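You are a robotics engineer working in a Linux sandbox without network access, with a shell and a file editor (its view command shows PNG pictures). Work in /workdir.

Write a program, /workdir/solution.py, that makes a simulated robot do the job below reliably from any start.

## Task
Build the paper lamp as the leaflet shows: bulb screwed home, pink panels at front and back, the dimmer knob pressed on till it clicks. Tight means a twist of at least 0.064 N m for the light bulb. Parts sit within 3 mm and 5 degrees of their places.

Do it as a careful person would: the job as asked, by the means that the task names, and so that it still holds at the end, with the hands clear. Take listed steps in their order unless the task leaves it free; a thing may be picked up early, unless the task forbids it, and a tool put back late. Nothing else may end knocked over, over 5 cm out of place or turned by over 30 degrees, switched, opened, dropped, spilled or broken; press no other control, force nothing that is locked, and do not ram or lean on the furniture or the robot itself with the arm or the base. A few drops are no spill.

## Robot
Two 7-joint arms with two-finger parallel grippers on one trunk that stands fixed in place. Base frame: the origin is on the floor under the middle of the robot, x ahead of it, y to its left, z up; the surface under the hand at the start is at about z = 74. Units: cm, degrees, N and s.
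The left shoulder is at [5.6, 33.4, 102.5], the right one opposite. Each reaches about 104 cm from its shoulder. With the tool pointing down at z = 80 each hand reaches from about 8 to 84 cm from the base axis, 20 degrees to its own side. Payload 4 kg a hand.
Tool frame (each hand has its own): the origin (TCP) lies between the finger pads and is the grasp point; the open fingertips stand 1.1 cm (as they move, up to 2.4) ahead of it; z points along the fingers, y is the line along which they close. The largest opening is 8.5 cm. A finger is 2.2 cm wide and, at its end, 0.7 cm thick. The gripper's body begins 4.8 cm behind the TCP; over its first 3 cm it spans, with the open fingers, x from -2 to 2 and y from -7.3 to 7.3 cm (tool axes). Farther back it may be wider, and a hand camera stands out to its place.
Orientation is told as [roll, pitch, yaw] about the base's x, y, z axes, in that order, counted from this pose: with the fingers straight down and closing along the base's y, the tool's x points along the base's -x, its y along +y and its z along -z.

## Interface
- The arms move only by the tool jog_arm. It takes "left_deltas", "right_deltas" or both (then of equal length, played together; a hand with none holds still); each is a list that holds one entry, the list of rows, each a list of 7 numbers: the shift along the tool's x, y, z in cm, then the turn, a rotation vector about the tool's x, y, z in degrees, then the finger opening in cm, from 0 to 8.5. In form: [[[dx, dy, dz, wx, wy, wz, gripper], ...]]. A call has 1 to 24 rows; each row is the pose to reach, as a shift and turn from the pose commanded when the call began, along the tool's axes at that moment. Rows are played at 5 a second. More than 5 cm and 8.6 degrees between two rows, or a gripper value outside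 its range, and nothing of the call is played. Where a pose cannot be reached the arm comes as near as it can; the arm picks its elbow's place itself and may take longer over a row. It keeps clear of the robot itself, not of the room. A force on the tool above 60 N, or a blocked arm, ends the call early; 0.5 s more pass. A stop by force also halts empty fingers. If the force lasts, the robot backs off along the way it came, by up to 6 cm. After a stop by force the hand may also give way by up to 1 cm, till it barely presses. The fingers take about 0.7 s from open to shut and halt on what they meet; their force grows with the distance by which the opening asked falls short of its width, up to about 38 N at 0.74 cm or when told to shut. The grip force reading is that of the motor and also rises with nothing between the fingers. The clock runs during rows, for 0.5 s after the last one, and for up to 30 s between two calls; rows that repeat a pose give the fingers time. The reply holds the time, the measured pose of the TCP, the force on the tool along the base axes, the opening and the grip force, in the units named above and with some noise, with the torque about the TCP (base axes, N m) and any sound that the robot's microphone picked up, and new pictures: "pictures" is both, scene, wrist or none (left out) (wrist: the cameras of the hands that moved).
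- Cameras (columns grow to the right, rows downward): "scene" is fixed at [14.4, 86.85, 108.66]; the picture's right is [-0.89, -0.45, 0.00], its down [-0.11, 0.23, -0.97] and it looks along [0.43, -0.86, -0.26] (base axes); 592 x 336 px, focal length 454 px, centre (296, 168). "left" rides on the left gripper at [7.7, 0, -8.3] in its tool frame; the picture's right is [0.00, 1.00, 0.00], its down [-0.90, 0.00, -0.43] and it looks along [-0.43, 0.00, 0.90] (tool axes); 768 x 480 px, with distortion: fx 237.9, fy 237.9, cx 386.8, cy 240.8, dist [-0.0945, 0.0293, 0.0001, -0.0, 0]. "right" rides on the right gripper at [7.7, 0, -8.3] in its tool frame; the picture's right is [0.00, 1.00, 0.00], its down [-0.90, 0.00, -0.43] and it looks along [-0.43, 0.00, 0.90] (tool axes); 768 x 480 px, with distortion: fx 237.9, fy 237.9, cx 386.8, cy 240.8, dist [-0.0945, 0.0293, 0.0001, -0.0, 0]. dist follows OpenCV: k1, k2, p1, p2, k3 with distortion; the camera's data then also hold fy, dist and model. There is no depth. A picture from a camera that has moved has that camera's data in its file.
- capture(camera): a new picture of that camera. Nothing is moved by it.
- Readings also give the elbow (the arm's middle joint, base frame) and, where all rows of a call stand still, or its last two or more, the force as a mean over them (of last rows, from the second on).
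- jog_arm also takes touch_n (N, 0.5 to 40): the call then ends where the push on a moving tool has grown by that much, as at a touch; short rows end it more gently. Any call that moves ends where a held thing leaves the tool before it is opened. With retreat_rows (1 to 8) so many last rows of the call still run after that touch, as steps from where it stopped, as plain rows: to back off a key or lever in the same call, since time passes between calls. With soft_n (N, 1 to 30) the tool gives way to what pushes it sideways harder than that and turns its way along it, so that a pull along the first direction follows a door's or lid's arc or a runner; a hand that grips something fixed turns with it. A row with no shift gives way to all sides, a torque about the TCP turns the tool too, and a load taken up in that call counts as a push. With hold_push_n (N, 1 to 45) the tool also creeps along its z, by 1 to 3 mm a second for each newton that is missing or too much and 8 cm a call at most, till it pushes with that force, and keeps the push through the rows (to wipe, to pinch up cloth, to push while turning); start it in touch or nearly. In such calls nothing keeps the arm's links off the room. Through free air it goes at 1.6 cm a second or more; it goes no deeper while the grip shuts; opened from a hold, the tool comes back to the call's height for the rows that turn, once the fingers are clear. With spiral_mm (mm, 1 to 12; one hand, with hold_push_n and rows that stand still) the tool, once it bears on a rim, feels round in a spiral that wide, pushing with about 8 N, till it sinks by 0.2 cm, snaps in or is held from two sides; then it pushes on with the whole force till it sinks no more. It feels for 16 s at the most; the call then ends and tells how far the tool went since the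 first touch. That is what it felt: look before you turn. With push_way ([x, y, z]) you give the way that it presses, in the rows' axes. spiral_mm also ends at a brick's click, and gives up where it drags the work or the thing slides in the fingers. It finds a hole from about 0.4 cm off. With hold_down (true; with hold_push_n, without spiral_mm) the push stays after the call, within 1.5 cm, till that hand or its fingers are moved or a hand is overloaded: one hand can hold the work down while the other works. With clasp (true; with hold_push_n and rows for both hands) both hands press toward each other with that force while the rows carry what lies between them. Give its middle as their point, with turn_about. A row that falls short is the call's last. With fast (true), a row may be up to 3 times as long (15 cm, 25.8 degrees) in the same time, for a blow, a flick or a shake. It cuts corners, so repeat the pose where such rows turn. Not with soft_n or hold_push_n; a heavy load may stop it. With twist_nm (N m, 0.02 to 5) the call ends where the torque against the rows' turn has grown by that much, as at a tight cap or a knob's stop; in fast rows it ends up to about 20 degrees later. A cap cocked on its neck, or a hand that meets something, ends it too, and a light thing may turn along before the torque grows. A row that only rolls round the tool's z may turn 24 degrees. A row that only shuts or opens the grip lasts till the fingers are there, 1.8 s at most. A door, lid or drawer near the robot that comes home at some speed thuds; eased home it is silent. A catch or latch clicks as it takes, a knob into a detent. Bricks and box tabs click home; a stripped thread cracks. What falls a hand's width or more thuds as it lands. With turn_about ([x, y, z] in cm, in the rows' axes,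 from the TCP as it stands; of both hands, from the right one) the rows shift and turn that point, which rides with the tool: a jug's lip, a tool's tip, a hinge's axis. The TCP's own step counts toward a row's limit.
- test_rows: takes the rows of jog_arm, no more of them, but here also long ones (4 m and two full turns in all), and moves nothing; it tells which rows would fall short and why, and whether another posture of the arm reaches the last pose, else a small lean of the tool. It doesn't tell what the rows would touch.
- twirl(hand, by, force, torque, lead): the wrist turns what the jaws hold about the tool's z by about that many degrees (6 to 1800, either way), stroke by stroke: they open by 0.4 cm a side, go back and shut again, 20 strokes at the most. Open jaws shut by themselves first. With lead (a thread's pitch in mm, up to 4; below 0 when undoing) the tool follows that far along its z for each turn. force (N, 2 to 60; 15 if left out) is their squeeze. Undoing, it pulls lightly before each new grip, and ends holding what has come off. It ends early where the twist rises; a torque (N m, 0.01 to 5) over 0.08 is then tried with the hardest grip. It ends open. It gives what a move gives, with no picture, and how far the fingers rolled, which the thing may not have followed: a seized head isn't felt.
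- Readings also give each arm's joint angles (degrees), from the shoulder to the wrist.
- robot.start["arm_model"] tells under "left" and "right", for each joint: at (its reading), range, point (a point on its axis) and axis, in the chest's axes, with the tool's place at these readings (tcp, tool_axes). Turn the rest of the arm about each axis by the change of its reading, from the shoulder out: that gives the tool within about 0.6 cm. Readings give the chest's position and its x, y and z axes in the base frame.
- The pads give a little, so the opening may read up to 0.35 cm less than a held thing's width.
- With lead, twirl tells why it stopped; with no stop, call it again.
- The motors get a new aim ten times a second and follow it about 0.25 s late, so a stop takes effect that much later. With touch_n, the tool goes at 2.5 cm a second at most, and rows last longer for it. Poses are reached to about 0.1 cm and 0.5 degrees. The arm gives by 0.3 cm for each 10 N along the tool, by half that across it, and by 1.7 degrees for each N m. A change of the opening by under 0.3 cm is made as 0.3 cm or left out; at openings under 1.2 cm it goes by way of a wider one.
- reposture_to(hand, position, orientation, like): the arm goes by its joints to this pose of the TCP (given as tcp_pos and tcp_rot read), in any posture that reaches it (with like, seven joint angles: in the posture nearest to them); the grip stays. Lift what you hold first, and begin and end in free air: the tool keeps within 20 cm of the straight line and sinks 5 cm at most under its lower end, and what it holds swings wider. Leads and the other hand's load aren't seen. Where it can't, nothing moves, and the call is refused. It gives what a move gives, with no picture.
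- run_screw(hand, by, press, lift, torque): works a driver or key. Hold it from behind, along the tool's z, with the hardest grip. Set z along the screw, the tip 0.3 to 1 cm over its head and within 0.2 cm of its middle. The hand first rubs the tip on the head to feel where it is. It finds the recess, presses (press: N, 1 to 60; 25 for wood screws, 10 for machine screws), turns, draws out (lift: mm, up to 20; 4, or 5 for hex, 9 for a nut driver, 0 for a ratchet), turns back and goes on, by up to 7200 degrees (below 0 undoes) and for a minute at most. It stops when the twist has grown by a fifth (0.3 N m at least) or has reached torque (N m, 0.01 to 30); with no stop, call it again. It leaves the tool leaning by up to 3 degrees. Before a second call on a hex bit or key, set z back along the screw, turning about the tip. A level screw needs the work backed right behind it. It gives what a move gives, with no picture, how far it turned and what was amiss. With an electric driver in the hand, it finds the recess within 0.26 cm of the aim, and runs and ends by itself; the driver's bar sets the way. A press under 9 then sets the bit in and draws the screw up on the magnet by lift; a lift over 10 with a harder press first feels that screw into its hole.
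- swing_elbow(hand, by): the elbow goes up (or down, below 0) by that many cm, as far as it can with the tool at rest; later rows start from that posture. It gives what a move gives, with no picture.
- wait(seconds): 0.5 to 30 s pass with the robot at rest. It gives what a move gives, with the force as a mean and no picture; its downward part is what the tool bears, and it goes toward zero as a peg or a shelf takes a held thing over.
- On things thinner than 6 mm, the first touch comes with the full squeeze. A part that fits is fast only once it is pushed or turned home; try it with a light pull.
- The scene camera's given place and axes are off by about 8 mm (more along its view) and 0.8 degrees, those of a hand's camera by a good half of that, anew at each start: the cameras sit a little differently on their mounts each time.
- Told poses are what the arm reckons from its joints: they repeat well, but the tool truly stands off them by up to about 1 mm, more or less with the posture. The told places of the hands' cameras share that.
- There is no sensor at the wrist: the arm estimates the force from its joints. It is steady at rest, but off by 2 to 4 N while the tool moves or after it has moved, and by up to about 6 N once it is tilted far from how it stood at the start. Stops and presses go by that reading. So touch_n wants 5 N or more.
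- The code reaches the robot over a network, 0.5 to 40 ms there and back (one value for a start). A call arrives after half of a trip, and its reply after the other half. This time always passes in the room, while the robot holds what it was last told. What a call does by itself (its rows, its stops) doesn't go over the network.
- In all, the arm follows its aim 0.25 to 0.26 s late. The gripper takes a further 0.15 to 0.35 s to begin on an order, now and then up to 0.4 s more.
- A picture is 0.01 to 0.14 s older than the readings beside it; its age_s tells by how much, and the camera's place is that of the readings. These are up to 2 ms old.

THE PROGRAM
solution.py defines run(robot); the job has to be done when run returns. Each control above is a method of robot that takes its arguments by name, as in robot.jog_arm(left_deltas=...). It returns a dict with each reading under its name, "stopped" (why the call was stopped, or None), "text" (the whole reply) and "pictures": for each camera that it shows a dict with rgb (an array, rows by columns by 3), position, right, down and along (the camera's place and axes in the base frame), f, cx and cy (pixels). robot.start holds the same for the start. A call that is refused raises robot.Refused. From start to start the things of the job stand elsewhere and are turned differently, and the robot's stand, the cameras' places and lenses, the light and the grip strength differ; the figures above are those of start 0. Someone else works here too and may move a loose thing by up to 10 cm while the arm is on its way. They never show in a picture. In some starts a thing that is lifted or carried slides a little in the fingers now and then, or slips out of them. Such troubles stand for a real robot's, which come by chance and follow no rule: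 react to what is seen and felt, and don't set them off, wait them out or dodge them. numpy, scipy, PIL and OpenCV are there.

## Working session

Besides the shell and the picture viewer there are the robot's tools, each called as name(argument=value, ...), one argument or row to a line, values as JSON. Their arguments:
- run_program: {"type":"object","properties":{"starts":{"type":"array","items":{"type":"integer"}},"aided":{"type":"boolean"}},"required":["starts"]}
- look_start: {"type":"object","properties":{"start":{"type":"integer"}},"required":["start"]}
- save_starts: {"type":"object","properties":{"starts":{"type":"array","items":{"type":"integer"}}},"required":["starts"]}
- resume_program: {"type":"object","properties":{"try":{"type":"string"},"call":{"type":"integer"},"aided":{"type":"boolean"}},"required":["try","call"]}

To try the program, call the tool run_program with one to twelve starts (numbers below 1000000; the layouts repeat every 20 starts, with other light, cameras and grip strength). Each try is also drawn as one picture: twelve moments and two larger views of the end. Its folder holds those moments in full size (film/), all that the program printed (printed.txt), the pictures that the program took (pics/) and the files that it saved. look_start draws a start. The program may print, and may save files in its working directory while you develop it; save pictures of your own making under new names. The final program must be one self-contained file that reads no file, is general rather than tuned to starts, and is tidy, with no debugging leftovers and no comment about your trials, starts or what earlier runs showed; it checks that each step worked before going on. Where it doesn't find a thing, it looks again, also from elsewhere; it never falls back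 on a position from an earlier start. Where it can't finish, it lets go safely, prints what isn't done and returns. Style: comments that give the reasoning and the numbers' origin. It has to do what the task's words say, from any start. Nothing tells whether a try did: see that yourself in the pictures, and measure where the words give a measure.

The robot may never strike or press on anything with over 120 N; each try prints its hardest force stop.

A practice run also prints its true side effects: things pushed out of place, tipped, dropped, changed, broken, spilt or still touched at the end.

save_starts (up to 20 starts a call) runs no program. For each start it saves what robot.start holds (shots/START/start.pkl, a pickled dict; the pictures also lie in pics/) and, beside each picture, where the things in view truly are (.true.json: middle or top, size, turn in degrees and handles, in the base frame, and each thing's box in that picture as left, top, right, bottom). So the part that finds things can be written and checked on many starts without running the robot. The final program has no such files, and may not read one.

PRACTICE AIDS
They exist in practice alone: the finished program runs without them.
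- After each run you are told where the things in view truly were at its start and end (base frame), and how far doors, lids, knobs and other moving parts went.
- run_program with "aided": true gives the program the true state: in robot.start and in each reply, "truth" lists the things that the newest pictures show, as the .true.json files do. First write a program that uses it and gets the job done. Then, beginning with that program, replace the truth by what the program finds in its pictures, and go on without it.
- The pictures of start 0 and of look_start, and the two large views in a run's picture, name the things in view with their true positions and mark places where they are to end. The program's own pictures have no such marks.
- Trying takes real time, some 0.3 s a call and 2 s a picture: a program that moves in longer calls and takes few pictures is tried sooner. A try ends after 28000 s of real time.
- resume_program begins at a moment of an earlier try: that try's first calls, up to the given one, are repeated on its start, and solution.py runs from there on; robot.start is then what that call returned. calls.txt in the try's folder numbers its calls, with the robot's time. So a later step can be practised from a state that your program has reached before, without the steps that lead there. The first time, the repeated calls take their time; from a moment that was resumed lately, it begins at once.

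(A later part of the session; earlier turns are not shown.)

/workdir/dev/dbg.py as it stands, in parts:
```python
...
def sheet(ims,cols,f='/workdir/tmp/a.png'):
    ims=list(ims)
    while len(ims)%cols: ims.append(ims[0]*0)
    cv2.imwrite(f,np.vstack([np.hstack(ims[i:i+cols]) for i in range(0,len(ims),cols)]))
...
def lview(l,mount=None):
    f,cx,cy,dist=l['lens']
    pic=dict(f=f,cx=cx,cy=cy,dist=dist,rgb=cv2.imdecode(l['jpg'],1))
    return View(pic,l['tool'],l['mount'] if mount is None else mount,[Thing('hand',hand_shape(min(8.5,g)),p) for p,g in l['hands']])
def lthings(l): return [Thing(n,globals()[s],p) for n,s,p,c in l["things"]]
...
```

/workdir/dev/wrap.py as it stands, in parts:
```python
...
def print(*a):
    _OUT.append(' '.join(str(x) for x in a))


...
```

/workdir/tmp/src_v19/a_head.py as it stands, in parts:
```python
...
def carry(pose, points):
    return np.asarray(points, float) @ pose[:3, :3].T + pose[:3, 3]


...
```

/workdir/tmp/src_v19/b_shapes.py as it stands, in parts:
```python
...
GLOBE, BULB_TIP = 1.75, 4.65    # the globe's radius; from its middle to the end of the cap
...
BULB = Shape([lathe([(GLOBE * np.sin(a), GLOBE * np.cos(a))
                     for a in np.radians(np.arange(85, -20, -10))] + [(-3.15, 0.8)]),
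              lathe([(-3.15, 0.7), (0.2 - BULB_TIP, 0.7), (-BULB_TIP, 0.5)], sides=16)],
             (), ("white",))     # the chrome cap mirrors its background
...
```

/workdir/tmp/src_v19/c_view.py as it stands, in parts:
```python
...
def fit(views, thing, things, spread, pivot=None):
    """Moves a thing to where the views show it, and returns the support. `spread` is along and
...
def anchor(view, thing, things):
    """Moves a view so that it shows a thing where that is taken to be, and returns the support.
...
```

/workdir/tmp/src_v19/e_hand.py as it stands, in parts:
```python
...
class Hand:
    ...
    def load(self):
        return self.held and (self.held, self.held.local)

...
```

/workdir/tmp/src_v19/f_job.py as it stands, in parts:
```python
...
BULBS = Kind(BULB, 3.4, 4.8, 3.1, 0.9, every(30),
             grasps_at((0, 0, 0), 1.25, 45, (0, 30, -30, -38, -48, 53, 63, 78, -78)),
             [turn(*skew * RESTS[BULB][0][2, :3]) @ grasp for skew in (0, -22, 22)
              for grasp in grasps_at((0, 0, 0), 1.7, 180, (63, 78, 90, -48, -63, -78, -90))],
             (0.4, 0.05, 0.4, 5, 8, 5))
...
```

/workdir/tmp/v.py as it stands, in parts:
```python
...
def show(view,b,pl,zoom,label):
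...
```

```bash
cd /workdir && grep "plan [lr]" runs/025_start177/debug.txt; cat > tmp/v2.py <<'EOF'
exec(open('/workdir/tmp/v.py').read().split("ims=[]")[0])
ims=[]
for name in sys.argv[1:]:
    L=load(name)
    idx=[i for i,l in enumerate(L) if any(n=='bulb' and c==l['arm'] for n,s,p,c in l['things'])]
    for i in idx[::2]:
        l=L[i];own=lview(l);sides=[lview(L[i+1]),lview(L[i+3])];T=lthings(l)
        pl=[t for t in T if t.name=='plinth'][0];b=[t for t in T if t.name=='bulb'][0]
        fit([own],pl,T,(0.5,0.5,0.1,0.2,0.2,1))
        for s in sides: anchor(s,pl,T)
        fit([own]+sides,b,T,BULBS.play,own.tool)
        tr={x['name']:x for k in range(4) for x in L[i+k]['truth']}
        print(i,'est mid',carry(inv(pl.pose)@b.pose,BULB.middle),'tip',carry(inv(pl.pose)@b.pose,(0,0,-BULB_TIP)),'true',np.array(tr['light bulb']['centre'])-tr['lamp plinth']['centre']-(2,0,0.4),tr['light bulb']['tilt'],tr['lamp plinth']['centre'])
        if i==idx[-2]: ims+=[show(own,b,pl,4,i),show(sides[0],b,pl,7,i+1),show(sides[1],b,pl,7,i+3)]
sheet(ims,3)
print(tr['light bulb'])
EOF
python3 tmp/v2.py 025_start161 025_start177
```

```text
  plan left [ 51.53   2.34  76.66  -4.16 -29.69 172.03] [ 52.08  -9.63  82.84 -24.15 -41.49 -30.2 ] grasp [ -0.8   0.5   0.8  34.4 128.3 -15.3]
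24 est mid [ 0.04 -0.    7.22] tip [0.14 0.02 4.02] true [ 0.1 -0.2  7.2] 5 [45.9, -5.0, 76.2]
28 est mid [0.03 0.03 5.52] tip [0.06 0.06 2.32] true [ 0.  -0.1  5.5] 4 [45.9, -5.0, 76.2]
32 est mid [-0.06 -0.    5.61] tip [-0.09 -0.04  2.41] true [-0.1 -0.1  5.5] 5 [45.9, -5.0, 76.2]
36 est mid [0.15 0.02 5.62] tip [0.14 0.01 2.42] true [ 0.2 -0.1  5.6] 4 [45.9, -5.0, 76.2]
40 est mid [-0.08  0.03  5.64] tip [-0.1   0.02  2.44] true [-0.1 -0.1  5.6] 4 [45.9, -5.0, 76.2]
44 est mid [0.15 0.03 5.56] tip [0.2  0.05 2.36] true [ 0.2 -0.1  5.5] 4 [45.9, -5.0, 76.2]
48 est mid [-0.16  0.01  5.67] tip [-0.24 -0.04  2.47] true [-0.1 -0.1  5.6] 5 [45.9, -5.0, 76.2]
52 est mid [0.21 0.02 5.62] tip [0.23 0.07 2.42] true [ 0.2 -0.1  5.6] 4 [45.9, -5.0, 76.2]
56 est mid [-0.24  0.    5.61] tip [-0.24 -0.03  2.41] true [-0.2 -0.1  5.6] 5 [45.9, -5.0, 76.2]
60 est mid [0.28 0.03 5.58] tip [0.27 0.03 2.39] true [ 0.3 -0.1  5.5] 5 [45.9, -5.0, 76.2]
64 est mid [-0.26  0.01  5.56] tip [-0.25  0.03  2.36] true [-0.3 -0.1  5.5] 5 [45.9, -5.0, 76.2]
68 est mid [-0.07 -0.09  5.59] tip [-0.06 -0.11  2.39] true [-0.1 -0.2  5.5] 6 [45.9, -5.0, 76.2]
72 est mid [-0.02  0.13  5.3 ] tip [-0.04  0.07  2.11] true [0.  0.  5.2] 5 [45.9, -5.0, 76.2]
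76 est mid [ 0.03 -0.06  5.57] tip [ 0.05 -0.07  2.37] true [ 0.  -0.2  5.5] 5 [45.9, -5.0, 76.2]
80 est mid [0.01 0.2  5.61] tip [-0.01  0.22  2.41] true [0.  0.1 5.5] 4 [45.9, -5.0, 76.2]
84 est mid [-0.03 -0.14  5.53] tip [-0.05 -0.19  2.34] true [ 0.  -0.3  5.5] 5 [45.9, -5.0, 76.2]
88 est mid [-0.07  0.24  5.65] tip [-0.06  0.28  2.46] true [-0.1  0.1  5.6] 4 [45.9, -5.0, 76.2]
92 est mid [-0.04 -0.13  5.61] tip [-0.08 -0.14  2.41] true [ 0.  -0.3  5.6] 5 [45.9, -5.0, 76.2]
96 est mid [0.01 0.26 5.68] tip [-0.02  0.22  2.49] true [0.  0.1 5.6] 5 [45.9, -5.0, 76.2]
16 est mid [-0.2   0.09  7.3 ] tip [-0.17  0.24  4.1 ] true [-0.2  0.1  7.1] 1 [50.9, -10.0, 76.2]
20 est mid [-0.03  0.05  5.43] tip [-0.15  0.08  2.23] true [-0.1  0.   5.3] 2 [50.9, -10.0, 76.2]
24 est mid [-0.07  0.2   5.51] tip [-0.15  0.28  2.31] true [0.  0.1 5.5] 3 [50.9, -10.0, 76.2]
28 est mid [ 0.09 -0.1   5.6 ] tip [ 0.15 -0.19  2.41] true [ 0.1 -0.1  5.5] 5 [50.9, -10.0, 76.2]
32 est mid [-0.13  0.02  5.62] tip [-0.13  0.02  2.42] true [-0.2  0.   5.5] 4 [50.9, -10.0, 76.2]
36 est mid [0.07 0.13 5.57] tip [-0.05  0.19  2.37] true [0.  0.1 5.5] 2 [50.9, -10.0, 76.2]
40 est mid [-0.17  0.01  5.54] tip [-0.17  0.13  2.34] true [-0.2 -0.1  5.5] 3 [50.9, -10.0, 76.2]
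44 est mid [0.24 0.01 5.53] tip [ 0.26 -0.1   2.34] true [0.2 0.  5.5] 5 [50.9, -10.0, 76.2]
48 est mid [-0.23 -0.05  5.36] tip [-0.13 -0.04  2.16] true [-0.2 -0.1  5.2] 4 [50.9, -10.0, 76.2]
52 est mid [0.25 0.13 5.5 ] tip [0.08 0.25 2.31] true [0.2 0.1 5.4] 2 [50.9, -10.0, 76.2]
56 est mid [-0.28  0.01  5.52] tip [-0.2   0.07  2.33] true [-0.3 -0.1  5.5] 4 [50.9, -10.0, 76.2]
60 est mid [-0.01  0.12  5.6 ] tip [-0.11  0.22  2.41] true [0.  0.  5.5] 2 [50.9, -10.0, 76.2]
64 est mid [-0.09  0.13  5.6 ] tip [-0.14  0.18  2.41] true [-0.1  0.1  5.5] 3 [50.9, -10.1, 76.2]
68 est mid [-0.09  0.02  5.64] tip [-0.18  0.16  2.44] true [-0.1  0.   5.6] 1 [50.9, -10.1, 76.2]
72 est mid [-0.05  0.17  5.6 ] tip [-0.07  0.15  2.41] true [-0.1  0.1  5.5] 4 [50.9, -10.1, 76.2]
76 est mid [-0.07 -0.12  5.54] tip [-0.17 -0.09  2.34] true [-0.1 -0.1  5.5] 2 [50.9, -10.1, 76.2]
80 est mid [-0.04  0.18  5.64] tip [-0.09  0.15  2.44] true [-0.1  0.2  5.6] 4 [50.9, -10.1, 76.2]
84 est mid [-0.   -0.15  5.62] tip [-0.01 -0.1   2.42] true [ 0.  -0.2  5.6] 4 [50.9, -10.1, 76.2]
88 est mid [-0.01  0.34  5.67] tip [0.   0.26 2.48] true [0.  0.4 5.6] 5 [50.9, -10.1, 76.2]
{'name': 'light bulb', 'centre': [52.9, -9.7, 82.2], 'size': [3.5, 3.5, 6.4], 'yaw': 141.0, 'tilt': 5, 'foot_top_z': [78.8, 85.6]}
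```

View /workdir/tmp/a.png

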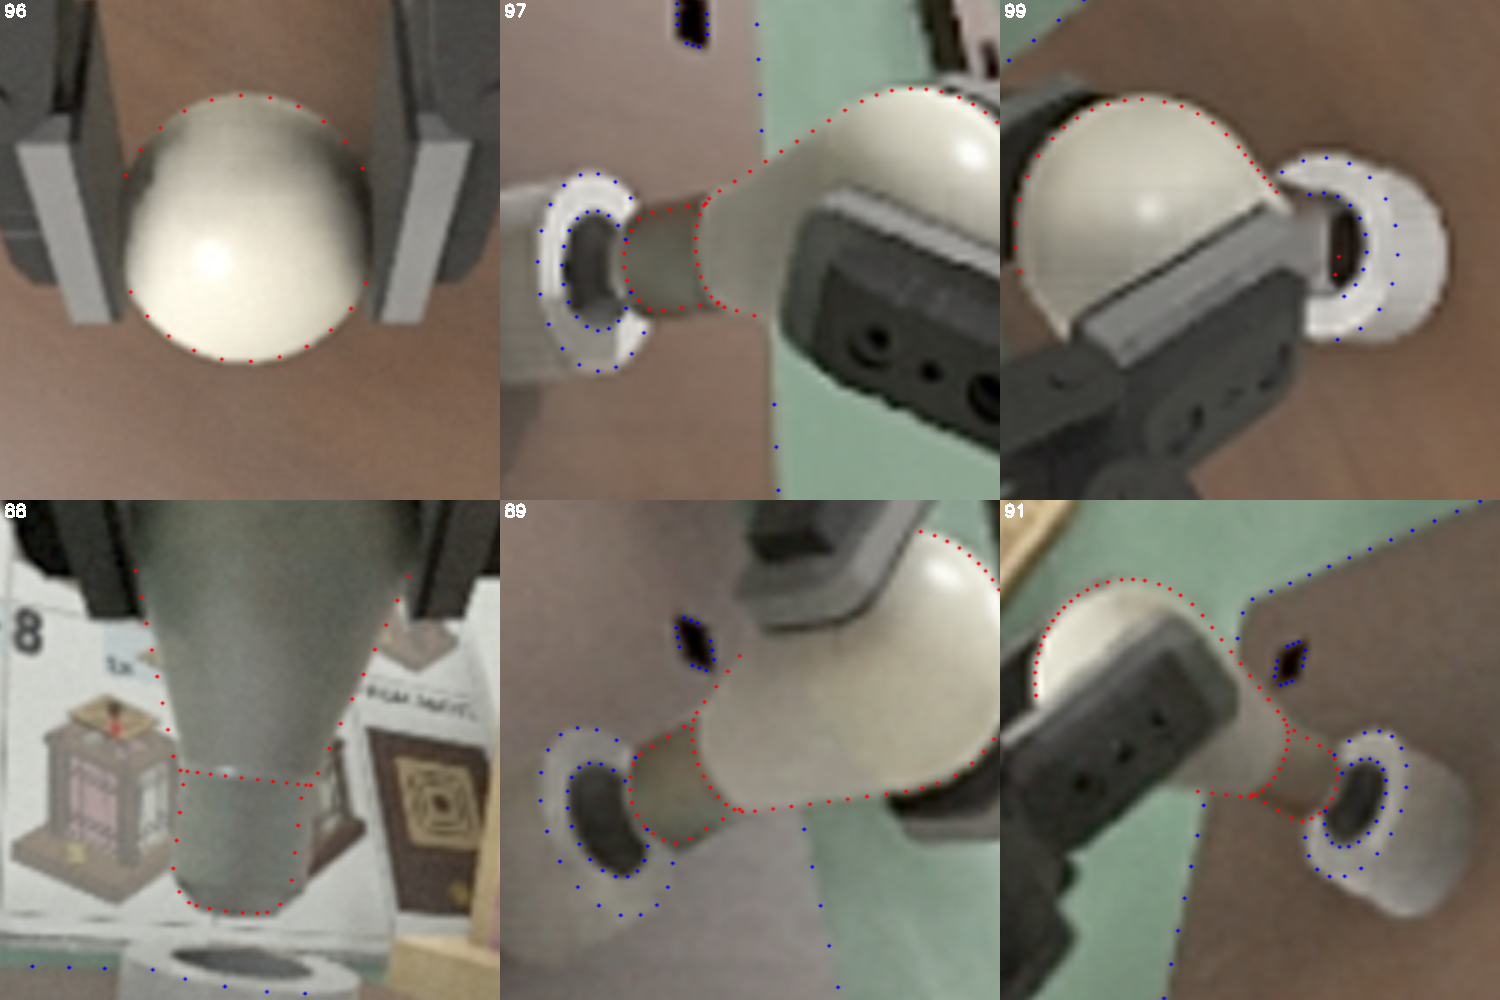

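```bash
cd /workdir && ls && ls src dev tmp | head -150 && wc -l src/*.py && cat dev/mk.sh
```

```text
__pycache__
dev
pics
runs
shots
solution.py
src
start0
tmp
dev:
base.py
c1.py
c2.py
cal0.pkl
dbg.py
drop1.py
drop2.py
ed.py
ex1.py
ex2.py
ex3.py
ex4.py
ex5.py
ex6.py
ex7.py
ex8.py
fall.py
g1.py
h1.py
k1.py
lg.sh
m1.py
m2.py
m3.py
m4.py
meas.py
mk.sh
mont.py
moved.py
p1.py
pk.py
stats.py
t1.py
t2.py
t3.py
t4.py
t5.py
t6.py
t7.py
t8.py
t9.py
win.py
win2.py
wrap.py

src:
a_head.py
b_shapes.py
c_view.py
d_find.py
e_hand.py
f_job.py

tmp:
a.png
b.png
e.py
f1.txt
f2.txt
fall_0.png
fall_1.png
fall_10.png
fall_11.png
fall_12.png
fall_13.png
fall_14.png
fall_15.png
fall_16.png
fall_17.png
fall_18.png
fall_19.png
fall_2.png
fall_3.png
fall_4.png
fall_5.png
fall_6.png
fall_7.png
fall_8.png
fall_9.png
h100.pkl
h101.pkl
h103.pkl
h104.pkl
h106.pkl
h108.pkl
h110.pkl
h113.pkl
l004.png
l008.png
l011.png
l014.png
l018.png
l021.png
l025.png
l028.png
m_right_0.png
m_right_12.png
m_right_16.png
m_right_4.png
m_right_8.png
m_scene.png
p0.txt
p1.txt
p2.txt
q.py
q2.py
q3.py
q4.py
sc_121.pkl
sc_123.pkl
sc_127.pkl
sc_138.pkl
sol_v1.py
src_v15
src_v16
src_v17
src_v18
src_v19
v.py
v0.py
v1.py
v2.py
   92 src/a_head.py
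  254 src/b_shapes.py
  209 src/c_view.py
  200 src/d_find.py
  292 src/e_hand.py
  697 src/f_job.py
 1744 total
#!/bin/bash
cd /workdir; cat src/[a-z]_*.py "$@" > solution.py; python3 -m py_compile solution.py && wc -l solution.py
```

```bash
cd /workdir && cat src/a_head.py src/b_shapes.py
```

```text
"""Builds the paper lamp in the leaflet's order: bulb, dimmer knob, four posts, two white
panels at the sides, two pink panels at front and back, top frame, lid.

The fits leave one or two millimetres, far less than the error of the cameras' mounts. So
both hand cameras are first calibrated on the plinth, and every part is set in by measuring
it and its seat in one and the same picture, where the remaining errors cancel. Parts are
found by colour and footprint, then located by fitting the edges of a model to the picture.

Units are cm, degrees and N. A pose is a 4 x 4 matrix, in the base frame unless said otherwise.
"""
import contextlib
import copy
import functools
import itertools

import cv2
import numpy as np
from numpy.linalg import inv, norm
from scipy.ndimage import gaussian_filter1d, map_coordinates
from scipy.spatial import ConvexHull
from scipy.spatial.distance import cdist
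from scipy.spatial.transform import Rotation

TABLE_Z = 74.0          # from the task; the calibration on the plinth refines it
UP = np.array([0.0, 0.0, 1.0])


class Unfinished(Exception):
    """A step could not be done; the text says which and why."""


class Setback(Exception):
    """Something is not as it was taken to be; a new look and another try may mend it."""


# ---------------------------------------------------------------------------------- poses

def shift(x=0.0, y=0.0, z=0.0):
    pose = np.eye(4)
    pose[:3, 3] = x, y, z
    return pose


def turn(x=0.0, y=0.0, z=0.0):
    """A turn by the rotation vector (x, y, z)."""
    pose = np.eye(4)
    pose[:3, :3] = cv2.Rodrigues(np.radians([x, y, z]).astype(float))[0]
    return pose


def to_pose(six):
    return shift(*six[:3]) @ turn(*six[3:6])


def to_six(pose):
    return np.r_[pose[:3, 3], Rotation.from_matrix(pose[:3, :3]).as_rotvec(degrees=True)]


def tool_pose(position, roll=0.0, pitch=0.0, yaw=0.0):
    """The tool's pose in the robot's own terms: all angles zero is fingers down."""
    return shift(*position) @ turn(z=yaw) @ turn(y=pitch) @ turn(x=roll) @ turn(y=180)


def carry(pose, points):
    return np.asarray(points, float) @ pose[:3, :3].T + pose[:3, 3]


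def heading(pose):
    return np.degrees(np.arctan2(pose[1, 0], pose[0, 0]))


def lean(pose):
    return np.degrees(np.arccos(np.clip(pose[2, 2], -1, 1)))


def angle_between(one, two):
    """The angle of the turn that leads from one pose to the other."""
    return np.degrees(np.arccos(np.clip((np.sum(one[:3, :3] * two[:3, :3]) - 1) / 2, -1, 1)))


def raised(pose, height):
    return shift(z=height) @ pose


def levelled(pose):
    return shift(*pose[:3, 3]) @ turn(z=heading(pose))


def unit(vectors):
    return vectors / (norm(vectors, axis=-1, keepdims=True) + 1e-12)


# --------------------------------------------------------------------------------- shapes

class Solid:
    """A convex body: its planes for casting rays, and samples along its edges."""

    def __init__(self, corners, spacing=0.5):
        hull = ConvexHull(corners)
        self.corners = hull.points[hull.vertices]
        self.low, self.high = hull.min_bound, hull.max_bound
        self.planes = np.unique(hull.equations.round(6), axis=0)
        face, slot = np.divmod(np.arange(3 * len(hull.simplices)), 3)
        other = hull.neighbors[face, slot]
        one, two = hull.equations[face, :3], hull.equations[other, :3]
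        real = (face < other) & ((one * two).sum(1) < 0.9999)
        start = hull.points[hull.simplices[face, (slot + 1) % 3]][real]
        run = hull.points[hull.simplices[face, (slot + 2) % 3]][real] - start
        count = np.maximum(1, np.round(norm(run, axis=1) / spacing)).astype(int)
        edge = np.repeat(np.arange(len(count)), count)
        share = (np.arange(len(edge)) - (np.cumsum(count) - count)[edge] + 0.5) / count[edge]
        self.points = start[edge] + run[edge] * share[:, None]
        self.tangents = unit(run)[edge]
        self.normals = one[real][edge], two[real][edge]

    def blocks(self, eye, points, reach=1.0):
        """Which rays from the eye meet the body within `reach` times the way to the points."""
        rate = (points - eye) @ self.planes[:, :3].T
        with np.errstate(divide="ignore", invalid="ignore"):
            when = -(self.planes[:, :3] @ eye + self.planes[:, 3]) / rate
        enter = np.where(rate < 0, when, 0.0).max(1, initial=0.0)
        return enter < np.where(rate >= 0, when, reach).min(1, initial=reach)

    def gap(self, points):
        """The points' distance from the body's bounding box; below zero inside it."""
        beyond = np.maximum(self.low - points, points - self.high)
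        return norm(np.maximum(beyond, 0), axis=-1) + np.minimum(beyond.max(-1), 0)


def box(xs, ys, zs):
    return Solid(list(itertools.product(xs, ys, zs)))


def square_stack(profile):
    """A body of square section; the profile lists (height, half width)."""
    return Solid([(a * h, b * h, z) for z, h in profile for a in (-1, 1) for b in (-1, 1)])


def lathe(profile, x=0.0, sides=28):
    """A body of revolution; the profile lists (height, radius)."""
    angles = np.arange(sides) * 2 * np.pi / sides
    return Solid([(x + r * np.cos(a), r * np.sin(a), z) for z, r in profile for a in angles], 0.3)


def line_mark(start, end, out, facing, darker=True, material="dark", spacing=0.5, margin=0.2):
    """Samples of an edge that shows within a face. `out` points from the material across the
    edge, where it may be known to get darker. Ends are left out, since blur rounds corners."""
    start, end = np.array(start, float), np.array(end, float)
    length = norm(end - start)
    places = np.linspace(margin, length - margin, max(2, int(length / spacing))) / length
    return [(start + (end - start) * t, unit(end - start), out, facing, darker, material)
            for t in places]


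def rectangle_mark(x, y, z, half_x, half_y, hole, material, darker=True, shortest=0.0):
    """The rim of a hole or dark patch in a level face, or else the outline of that face."""
    marks = []
    for a, b in ((1, 0), (0, 1), (-1, 0), (0, -1)):
        middle = np.array([x + a * half_x, y + b * half_y, z])
        half = np.array([b * half_x, a * half_y, 0.0])
        if norm(half) > shortest:
            out = np.array([a, b, 0.0]) * (-1 if hole else 1)
            marks += line_mark(middle - half, middle + half, out, UP, hole and darker, material,
                               0.3 if norm(half) < 1 else 0.7, 0.3)
    return marks


def circle_mark(z, radius, hole, material, darker=True):
    angles = np.arange(20) * np.pi / 10
    spokes = np.c_[np.cos(angles), np.sin(angles), 0 * angles]
    return [(radius * s + z * UP, np.cross(UP, s), -s if hole else s, UP, darker, material)
            for s in spokes]


class Shape:
    """What a thing looks like: solids and marks on their faces. The first solids are matched
    by their outline too, as many as `outlined` names materials for."""

    def __init__(self, solids, marks=(), outlined=()):
        self.solids, self.outlined = solids, outlined
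        self.marks = [np.array(column) for column in zip(*marks)]
        self.corners = np.vstack([solid.corners for solid in solids])
        self.middle = (self.corners.min(0) + self.corners.max(0)) / 2
        self.radius = norm(self.corners - self.middle, axis=1).max()

    def blocks(self, eye, points, reach=1.0):
        return np.any([solid.blocks(eye, points, reach) for solid in self.solids], axis=0)

    def gap(self, points):
        return np.min([solid.gap(points) for solid in self.solids], axis=0)

    def edges(self, eye):
        """The edge samples seen from `eye`: points, tangents, out, darker, material."""
        groups = []
        for solid, material in zip(self.solids, self.outlined):
            one, two = solid.normals
            sight = unit(eye - solid.points)
            rim = (one * sight).sum(1) * (two * sight).sum(1) < 0
            points, out = solid.points[rim], unit(one + two)[rim]
            free = ~self.blocks(eye, points + 0.04 * out)
            groups.append((points[free], solid.tangents[rim][free], out[free],
                           np.zeros(free.sum(), bool), np.full(free.sum(), material)))
        if self.marks:
            points, tangents, out, facing, darker, material = self.marks
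            free = (facing * unit(eye - points)).sum(1) > 0.2
            free &= ~self.blocks(eye, points + 0.03 * facing)
            groups.append([column[free] for column in (points, tangents, out, darker, material)])
        return [np.concatenate(column) for column in zip(*groups)]


# The kit's sizes were measured in calibrated close-ups of its parts.
CORNERS = ((1, -1), (1, 1), (-1, -1), (-1, 1))      # back before front, right before left
POST_PITCH = 5.2        # the posts stand this far from the socket, along both axes
POST_BODY, TENON = 14.0, 1.6
PLINTH_THICK, SOCKET_TOP, SHAFT_X, SHAFT_TOP = 2.6, 1.8, -9.2, 1.4
PANEL_HALF, PANEL_HIGH = 4.65, 13.9
FRAME_THICK, LID_LIP, KNOB_HIGH = 1.2, 0.6, 1.7
GLOBE, BULB_TIP = 1.75, 4.65    # the globe's radius; from its middle to the end of the cap
HOLDER_THICK, RACK_THICK, RACK_DEPTH = 2.2, 2.6, 2.0
HOLDER_SLOTS = (5.1, -0.1, -5.3, -10.5)
BULB_SLOT = 10.7
RACK_SLOTS = (-7.2, -2.4, 2.4, 7.2)
WRIST = 30.95           # from the TCP back to the wrist's middle, by the robot's arm model


def corner_holes(z, half):
    return [mark for a, b in CORNERS for mark in
            rectangle_mark(a * POST_PITCH, b * POST_PITCH, z, half, half, True, "dark")]


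def groove_marks():
    """The lips of the 0.55 cm groove in each face of a post."""
    marks = []
    for a, b in ((1, 0), (0, 1), (-1, 0), (0, -1)):
        facing, across = np.array([a, b, 0.0]), np.array([-b, a, 0.0])
        for side in (-1, 1):
            foot = facing + side * 0.275 * across
            marks += line_mark(foot, foot + POST_BODY * UP, -side * across, facing, spacing=1.0)
    return marks


def lid_slots():
    """The two rings of dark slots on the lid."""
    return [mark for distance, half in ((2.16, 1.6), (3.17, 2.6))
            for a, b in ((1, 0), (0, 1), (-1, 0), (0, -1))
            for mark in rectangle_mark(a * distance, b * distance, 0.4, 0.15 if a else half,
                                       0.15 if b else half, True, "light", shortest=0.5)]


# Origins: plinth, the socket's axis on the top face, x to the back; post, its lower shoulder;
# panel, the middle of its lower edge; frame and knob, the underside; lid, the underside of its
# plate; bulb, the globe's middle, z away from the cap; holder and rack, the top face;
# leaflet, the middle of its foot.
PLINTH = Shape([box((-11.5, 7.5), (-7.5, 7.5), (-PLINTH_THICK, 0)),
                lathe([(0, 1.4), (SOCKET_TOP, 1.4)], sides=12),
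                lathe([(0, 0.3), (SHAFT_TOP, 0.3)], SHAFT_X, 6)],
               rectangle_mark(-2, 0, 0, 9.5, 7.5, False, "dark") + corner_holes(0, 0.5)
               + circle_mark(SOCKET_TOP, 1.4, False, "white")
               + circle_mark(SOCKET_TOP, 0.85, True, "white"))
POST = Shape([square_stack([(0, 1), (POST_BODY, 1)]),
              square_stack([(-TENON, 0.3), (0.25 - TENON, 0.45),
                            (POST_BODY + TENON - 0.25, 0.45), (POST_BODY + TENON, 0.3)])],
             groove_marks(), ("dark", "dark"))
PANEL = Shape([box((-PANEL_HALF, PANEL_HALF), (-0.2, 0.2), (0, PANEL_HIGH))], (), ("light",))
FRAME = Shape([box(*pair, (0, FRAME_THICK)) for rail in ((4, 6.6), (-6.6, -4))
               for pair in ((rail, (-6.6, 6.6)), ((-6.6, 6.6), rail))],
              rectangle_mark(0, 0, FRAME_THICK, 6.6, 6.6, False, "dark")
              + rectangle_mark(0, 0, FRAME_THICK, 4, 4, True, "dark", darker=False)
              + corner_holes(FRAME_THICK, 0.55))
LID = Shape([square_stack([(0, 4.5), (0.4, 4.5)]), square_stack([(-LID_LIP, 3.9), (0, 3.9)]),
             lathe([(0.4, 0.8), (1.9, 1.15), (2.7, 1.15)], sides=10)],
            rectangle_mark(0, 0, 0.4, 4.5, 4.5, False, "light") + lid_slots())
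BULB = Shape([lathe([(GLOBE * np.sin(a), GLOBE * np.cos(a))
                     for a in np.radians(np.arange(85, -20, -10))] + [(-3.15, 0.8)]),
              lathe([(-3.15, 0.7), (0.2 - BULB_TIP, 0.7), (-BULB_TIP, 0.5)], sides=16)],
             (), ("white",))     # the chrome cap mirrors its background
KNOB = Shape([lathe([(0, 1.28), (1.55, 1.28), (KNOB_HIGH, 1.15)])], (), ("brass",))
HOLDER = Shape([box((-13, 13), (-3.5, 3.5), (-HOLDER_THICK, 0))],
               rectangle_mark(BULB_SLOT, 0, 0, 0.85, 0.85, True, "light"), ("light",))
RACK = Shape([box((-10, 10), (-5.6, 5.6), (-RACK_THICK, 0))], (), ("light",))
LEAFLET = Shape([box((0, 7), (-21, 21), (0, 29.7))],
                line_mark((0, -21, 0), (0, 21, 0), -UP, (-1, 0, 0), False, "white", 1.0)
                + [mark for y in (-21, 21) for mark in
                   line_mark((0, y, 0), (0, y, 5), (0, y / 21, 0), (-1, 0, 0), False, "white")])


class Thing:
    """A shape somewhere. It goes along with its carrier: a holder, a hand or the plinth."""

    def __init__(self, name, shape, local=None, carrier=None):
        self.name, self.shape, self.local, self.carrier = name, shape, local, carrier
        self.stands_true = False    # whether its edges may count as its carrier's own

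    @property
    def pose(self):
        return self.carrier.pose @ self.local if self.carrier else self.local

    @pose.setter
    def pose(self, pose):
        self.local = inv(self.carrier.pose) @ pose if self.carrier else pose

    def pass_to(self, carrier):
        pose = self.pose
        self.carrier = carrier
        self.pose = pose


def fingertip(opening):
    """How far the fingertips stand ahead of the TCP: they swing on links 5.7 cm long, from
    the task's 1.1 cm when open to 2.4 cm."""
    return np.sqrt(5.7 ** 2 - (opening / 2 - 0.55) ** 2) - 3.27


def hand_shape(opening):
    """The gripper, slightly generous, as it hides things from the cameras."""
    tip, inner = fingertip(opening), opening / 2
    solids = [box((-2.1, 2.1), (-3.8, 3.8), (-8.5, -5.2)),
              lathe([(-7.9, 3.9), (-WRIST, 4.7)], sides=10)]
    for side in (-1, 1):
        links = ((1.15, [(inner - 0.02, tip + 0.1), (inner + 0.85, tip + 0.1),
                         (inner + 1.6, tip - 1.9), (inner + 1.6, tip - 4), (inner - 0.02, tip - 4)]),
                 (2.1, [(inner, tip - 4.3), (inner + 0.7, tip - 3.7), (inner + 1.6, tip - 4.3),
                        (2.2, -8.6), (0.4, -8.6)]),
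                 (1.4, [(inner + 0.7, tip - 3.0), (inner + 3.1, tip - 4.4), (inner + 3.3, tip - 5.6),
                        (inner / 3 + 6.0, -9.5), (3, -10), (inner + 0.7, tip - 5)]))
        solids += [Solid([(x, side * y, z) for y, z in section for x in (-half, half)], 9.0)
                   for half, section in links]
    return Shape(solids)


def hand_balls(opening):
    """The hand as balls (x, y, z, radius) for keeping clear: the fingers' pads and links, the
    body and wrist, the camera on the +x side and a cable plug opposite."""
    tip, inner = fingertip(opening), opening / 2
    finger = [(0.7, inner + 0.4, tip - back, 0.4) for back in (0.4, 1.1, 1.8, 2.6, 3.4)]
    finger += [(0.8, inner + out, tip - back, 0.55)
               for out, back in ((0.95, 2.4), (1.05, 3.4), (1.8, 4.4), (2.55, 5.1))]
    finger += [(1.4, inner + 0.8, tip - 4.5, 0.6), (1.4, inner / 2 + 1.1, tip / 2 - 6.1, 0.7),
               (0.6, inner * 0.7 + 3.6, tip / 2 - 6.9, 0.9), (0.6, inner / 3 + 4.8, -8.7, 0.9)]
    body = [(0, -1.7, -6.9, 2.1), (0, 1.7, -6.9, 2.1), (0, 0, -11, 4.2), (-4.3, 0, -9.7, 1.8),
            (7.3, 0, -9.6, 2.3), (4.5, 0, -11.5, 2.2), (5.6, -1.5, -15.5, 3), (5.6, 1.5, -15.5, 3)]
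    body += [(0, 0, -back, 5) for back in np.linspace(15, WRIST, 5)]
    return np.array(body + [(a * x, b * y, z, r) for x, y, z, r in finger
                            for a in (-1, 1) for b in (-1, 1)])
```

```bash
cd /workdir && cat src/c_view.py
```

```text
# --------------------------------------------------------------------------------- seeing

def ramp(value, zero, one):
    return np.clip((value - zero) / (one - zero), 0, 1)


def sample(image, pixels):
    """The image's values at a table of places (rows x columns x 2)."""
    return cv2.remap(image, pixels.astype(np.float32), None, cv2.INTER_LINEAR,
                     borderMode=cv2.BORDER_REPLICATE)


def materials(rgb):
    """How much each pixel looks like each material, from 0 to 1.

    Colours are taken as log ratios to the green table in the same picture, which removes the
    camera's cast and exposure. As (redder, bluer, brighter) the kit's materials lie at: dark
    wood (0.5, -0.1, -0.6), light wood (0.38, -0.16, 0.2), white (0.24, 0.14, 0.5), brass
    (0.5, -1.0, -0.3), pink (0.64, 0.22, -0.1), and the black gripper at (0.24, 0.12, -1.1).
    """
    logs = np.log(cv2.GaussianBlur(rgb, (0, 0), 0.8) + 4)
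    logs[..., 0] -= logs[..., 1]
    logs[..., 2] -= logs[..., 1]
    table = (logs[..., 0] < -0.1) & (logs[..., 2] < 0) & (logs[..., 1] > 4)
    usual = (-0.23, 4.85, -0.19)
    logs -= np.median(logs[table], axis=0) if table.sum() > 2000 else usual
    red, bright, blue = np.moveaxis(logs.astype(np.float32), -1, 0)
    wood = ramp(red, 0.24, 0.33) * ramp(blue, -0.7, -0.5)
    return {"table": ramp(red, 0.18, 0.1) * ramp(blue, -0.45, -0.3),
            "dark": wood * ramp(bright - 2.5 * (red - 0.4) - 2 * np.maximum(blue, 0), -0.15, -0.4),
            "light": wood * ramp(bright - 2.5 * (red - 0.4), -0.55, -0.3) * ramp(blue, 0.02, -0.06),
            "white": ramp(red, 0.08, 0.16) * ramp(red, 0.4, 0.32) * ramp(blue, -0.08, 0.0)
            * ramp(bright, -0.5, -0.1),
            "brass": ramp(red, 0.1, 0.25) * ramp(blue, -0.4, -0.6),
            "pink": ramp(red, 0.45, 0.55) * ramp(blue, 0.0, 0.1) * ramp(bright, -0.9, -0.6)}


class View:
    """One picture of a hand's camera, with the tool's pose and the hands that show in it."""

    def __init__(self, picture, tool, mount, hands):
        self.lens = picture["f"], picture["cx"], picture["cy"], picture["dist"]
        self.tool, self.pose, self.hands = tool, tool @ mount, hands
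        self.rgb = picture["rgb"].astype(np.float32)
        self.looks = materials(self.rgb)

    def pixels(self, points):
        """Projects points that are given in the camera's frame."""
        f, cx, cy, (k1, k2, p1, p2, k3) = self.lens
        depth = np.maximum(points[..., 2], 0.01)
        x, y = points[..., 0] / depth, points[..., 1] / depth
        r = x * x + y * y
        scale = 1 + r * (k1 + r * (k2 + r * k3))
        return np.stack([f * (x * scale + 2 * p1 * x * y + p2 * (r + 2 * x * x)) + cx,
                         f * (y * scale + p1 * (r + 2 * y * y) + 2 * p2 * x * y) + cy], -1)

    def shows(self, points, things=()):
        """Which points lie in the picture and are hidden by neither a hand nor the things."""
        u, v = self.pixels(carry(inv(self.pose), points)).T
        seen = (np.minimum(u, v) > 5) & (u < self.rgb.shape[1] - 6) & (v < self.rgb.shape[0] - 6)
        for thing in (*self.hands, *things):
            back = inv(thing.pose)
            eye, targets = carry(back, self.pose[:3, 3]), carry(back, points[seen])
            to_middle = thing.shape.middle - eye
            near = norm(np.cross(unit(targets - eye), to_middle), axis=1) < thing.shape.radius
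            if near.any():
                seen[np.flatnonzero(seen)[near]] = ~thing.shape.blocks(eye, targets[near])
        return seen

    def share(self, material, points, things):
        """The share of the visible points that show the material, and how many are visible."""
        points = points[self.shows(points, things)]
        if not len(points):
            return 0.0, 0
        pixels = self.pixels(carry(inv(self.pose), points))
        return sample(self.looks[material], pixels[None]).mean(), len(points)

    def expects(self, thing, things):
        """The thing's edge samples that this view should show, as Shape.edges gives them."""
        pose = thing.pose
        edges = thing.shape.edges(carry(inv(pose), self.pose[:3, 3]))
        points, tangents, out = edges[:3]
        seen = self.shows(carry(pose, points + 0.06 * out), [t for t in things if t is not thing])
        sight = unit(carry(inv(pose), self.pose[:3, 3]) - points)
        seen &= norm(np.cross(sight, tangents), axis=1) > 0.15      # not seen end on
        return [column[seen] for column in edges]

    def in_sight(self, thing, things):
        """The share of the thing's edges that this view should show."""
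        whole = thing.shape.edges(carry(inv(thing.pose), self.pose[:3, 3]))[0]
        return len(self.expects(thing, things)[0]) / max(len(whole), 1)

    def match(self, thing, reach, things):
        """Looks for the thing's edges within `reach` pixels of where they should be. Gives the
        model's points, the pixels found, the edges' normals in the picture, which of them are
        clear edges of the right material, and how many samples were looked for."""
        points, tangents, out, darker, material = self.expects(thing, things)
        placed = inv(self.pose) @ thing.pose
        pixels = self.pixels(carry(placed, points))
        if not len(points):
            return points, pixels, pixels, darker, 0
        along = unit(self.pixels(carry(placed, points + 0.01 * tangents)) - pixels)
        across = along[:, ::-1] * (-1, 1)
        outward = self.pixels(carry(placed, points + 0.01 * out)) - pixels
        across *= np.where((across * outward).sum(1) < 0, -1, 1)[:, None]

        steps = np.arange(-reach - 3, reach + 3.1, 0.5)
        lines = pixels[:, None] + steps[None, :, None] * across[:, None]
        colour = sum(sample(self.rgb, lines + k * along[:, None]) for k in (-1, 0, 1)) / 3
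        slope = 2 * gaussian_filter1d(colour, 1.3, axis=1, order=1)
        strength = norm(slope, axis=2)
        like = np.zeros_like(strength)
        for name in set(material):
            like[material == name] = sample(self.looks[name], lines[material == name])
        inner, outer = np.roll(like, 4, 1), np.roll(like, -4, 1)
        # The right edge is a near, strong one that has the part's material on its inner side.
        worth = np.sqrt(strength) * (0.2 + inner) * (1.3 - 0.7 * outer)
        worth *= np.exp(-0.5 * (steps / reach) ** 2) * (np.abs(steps) <= reach)
        worth *= (strength > np.roll(strength, 1, 1)) & (strength >= np.roll(strength, -1, 1))
        worth *= (strength > 2.5) & (~darker[:, None] | (slope.sum(2) < 0))
        rows, best = np.arange(len(points)), np.maximum(worth.argmax(1), 1)
        before, peak, after = (strength[rows, best + k] for k in (-1, 0, 1))
        offset = steps[best] + 0.25 * (before - after) / np.minimum(before - 2 * peak + after, -1e-6)
        good = worth[rows, best] > 0
        # Grain makes faint edges everywhere; they help a fit along but prove nothing.
        telling = (inner[rows, best] > 0.2) & ((peak > 7) | (outer[rows, best] < 0.2))
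        return (points[good], (pixels + offset[:, None] * across)[good], across[good],
                telling[good], len(points))


def align(pairs, place, spread, reaches, things):
    """Fits unknowns so that the edges of things fall on those in the pictures.

    `pairs` lists (view, thing); place(x) puts views and things where the unknowns say; `spread`
    is how far each unknown is expected to lie from zero. Returns the support: the share of the
    expected edges that were found, in the right colour, within a pixel of the fit.
    """
    x, spread = np.zeros(len(spread)), np.maximum(spread, 1e-4)

    def misses(guess, found):
        place(guess)
        return np.concatenate([
            ((view.pixels(carry(inv(view.pose) @ thing.pose, points)) - pixels) * across).sum(1)
            for (view, thing), (points, pixels, across, *_) in zip(pairs, found)])

    for reach in reaches:
        place(x)
        found = [view.match(thing, reach, things) for view, thing in pairs]
        miss = misses(x, found)
        slopes = np.stack([misses(x + step, found) - miss for step in 1e-3 * np.eye(len(x))], 1) / 1e-3
        step = np.zeros(len(x))
        for scale in np.geomspace(reach, max(0.4, reach / 5), 8):
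            # Cauchy weights that narrow step by step, so that foreign edges lose their pull.
            weights = 2 / (1 + ((miss + slopes @ step) / scale) ** 2) / max(1, reach / 3)
            normal = slopes.T @ (slopes * weights[:, None]) + np.diag(spread ** -2.0)
            step = -np.linalg.solve(normal, slopes.T @ (weights * miss) + x / spread ** 2)
        x = x + step
    hits = (np.abs(misses(x, found)) < 1) & np.concatenate([entry[3] for entry in found])
    return hits.sum() / max(sum(entry[4] for entry in found), 15)


def with_riders(thing, things):
    return [thing] + [t for t in things if t.carrier is thing and t.stands_true]


def fit(views, thing, things, spread, pivot=None):
    """Moves a thing to where the views show it, and returns the support. `spread` is along and
    about the axes of `pivot`, which is the thing's own pose unless given. A narrow search is
    preferred to a wide one, which can be caught by shading or by the thing's neighbours."""
    pivot = thing.pose if pivot is None else pivot
    rest = inv(pivot) @ thing.pose
    pairs = list(itertools.product(views, with_riders(thing, things)))

    def place(six):
        thing.pose = pivot @ to_pose(six) @ rest

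    fits = [(align(pairs, place, spread, reaches, things), thing.local, bonus)
            for reaches, bonus in (((4, 2, 2), 0.08), ((12, 6, 3, 2, 2), 0))]
    support, thing.local, _ = max(fits, key=lambda entry: entry[0] + entry[2])
    return support


def fit_from(starts, views, thing, things, spread, pivot=None):
    """Fits a thing from one pose after another, leaves it at the best fit and returns that
    support. The likeliest start comes first; a later one must win by more than the noise."""
    best, local = 0.0, thing.local
    for thing.pose in starts:
        support = fit(views, thing, things, spread, pivot)
        if support > best + 0.03:
            best, local = support, thing.local
        if best > 0.9:
            break
    thing.local = local
    return best


def anchor(view, thing, things):
    """Moves a view so that it shows a thing where that is taken to be, and returns the support.
    This removes what the two arms disagree by: up to 0.25 cm and half a degree."""
    pivot = thing.pose
    rest = inv(pivot) @ view.pose

    def place(six):
        view.pose = pivot @ to_pose(six) @ rest

    pairs = [(view, t) for t in with_riders(thing, things)]
    return align(pairs, place, (0.3, 0.3, 0.2, 0.3, 0.3, 0.6), (6, 3, 2, 2), things)
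```

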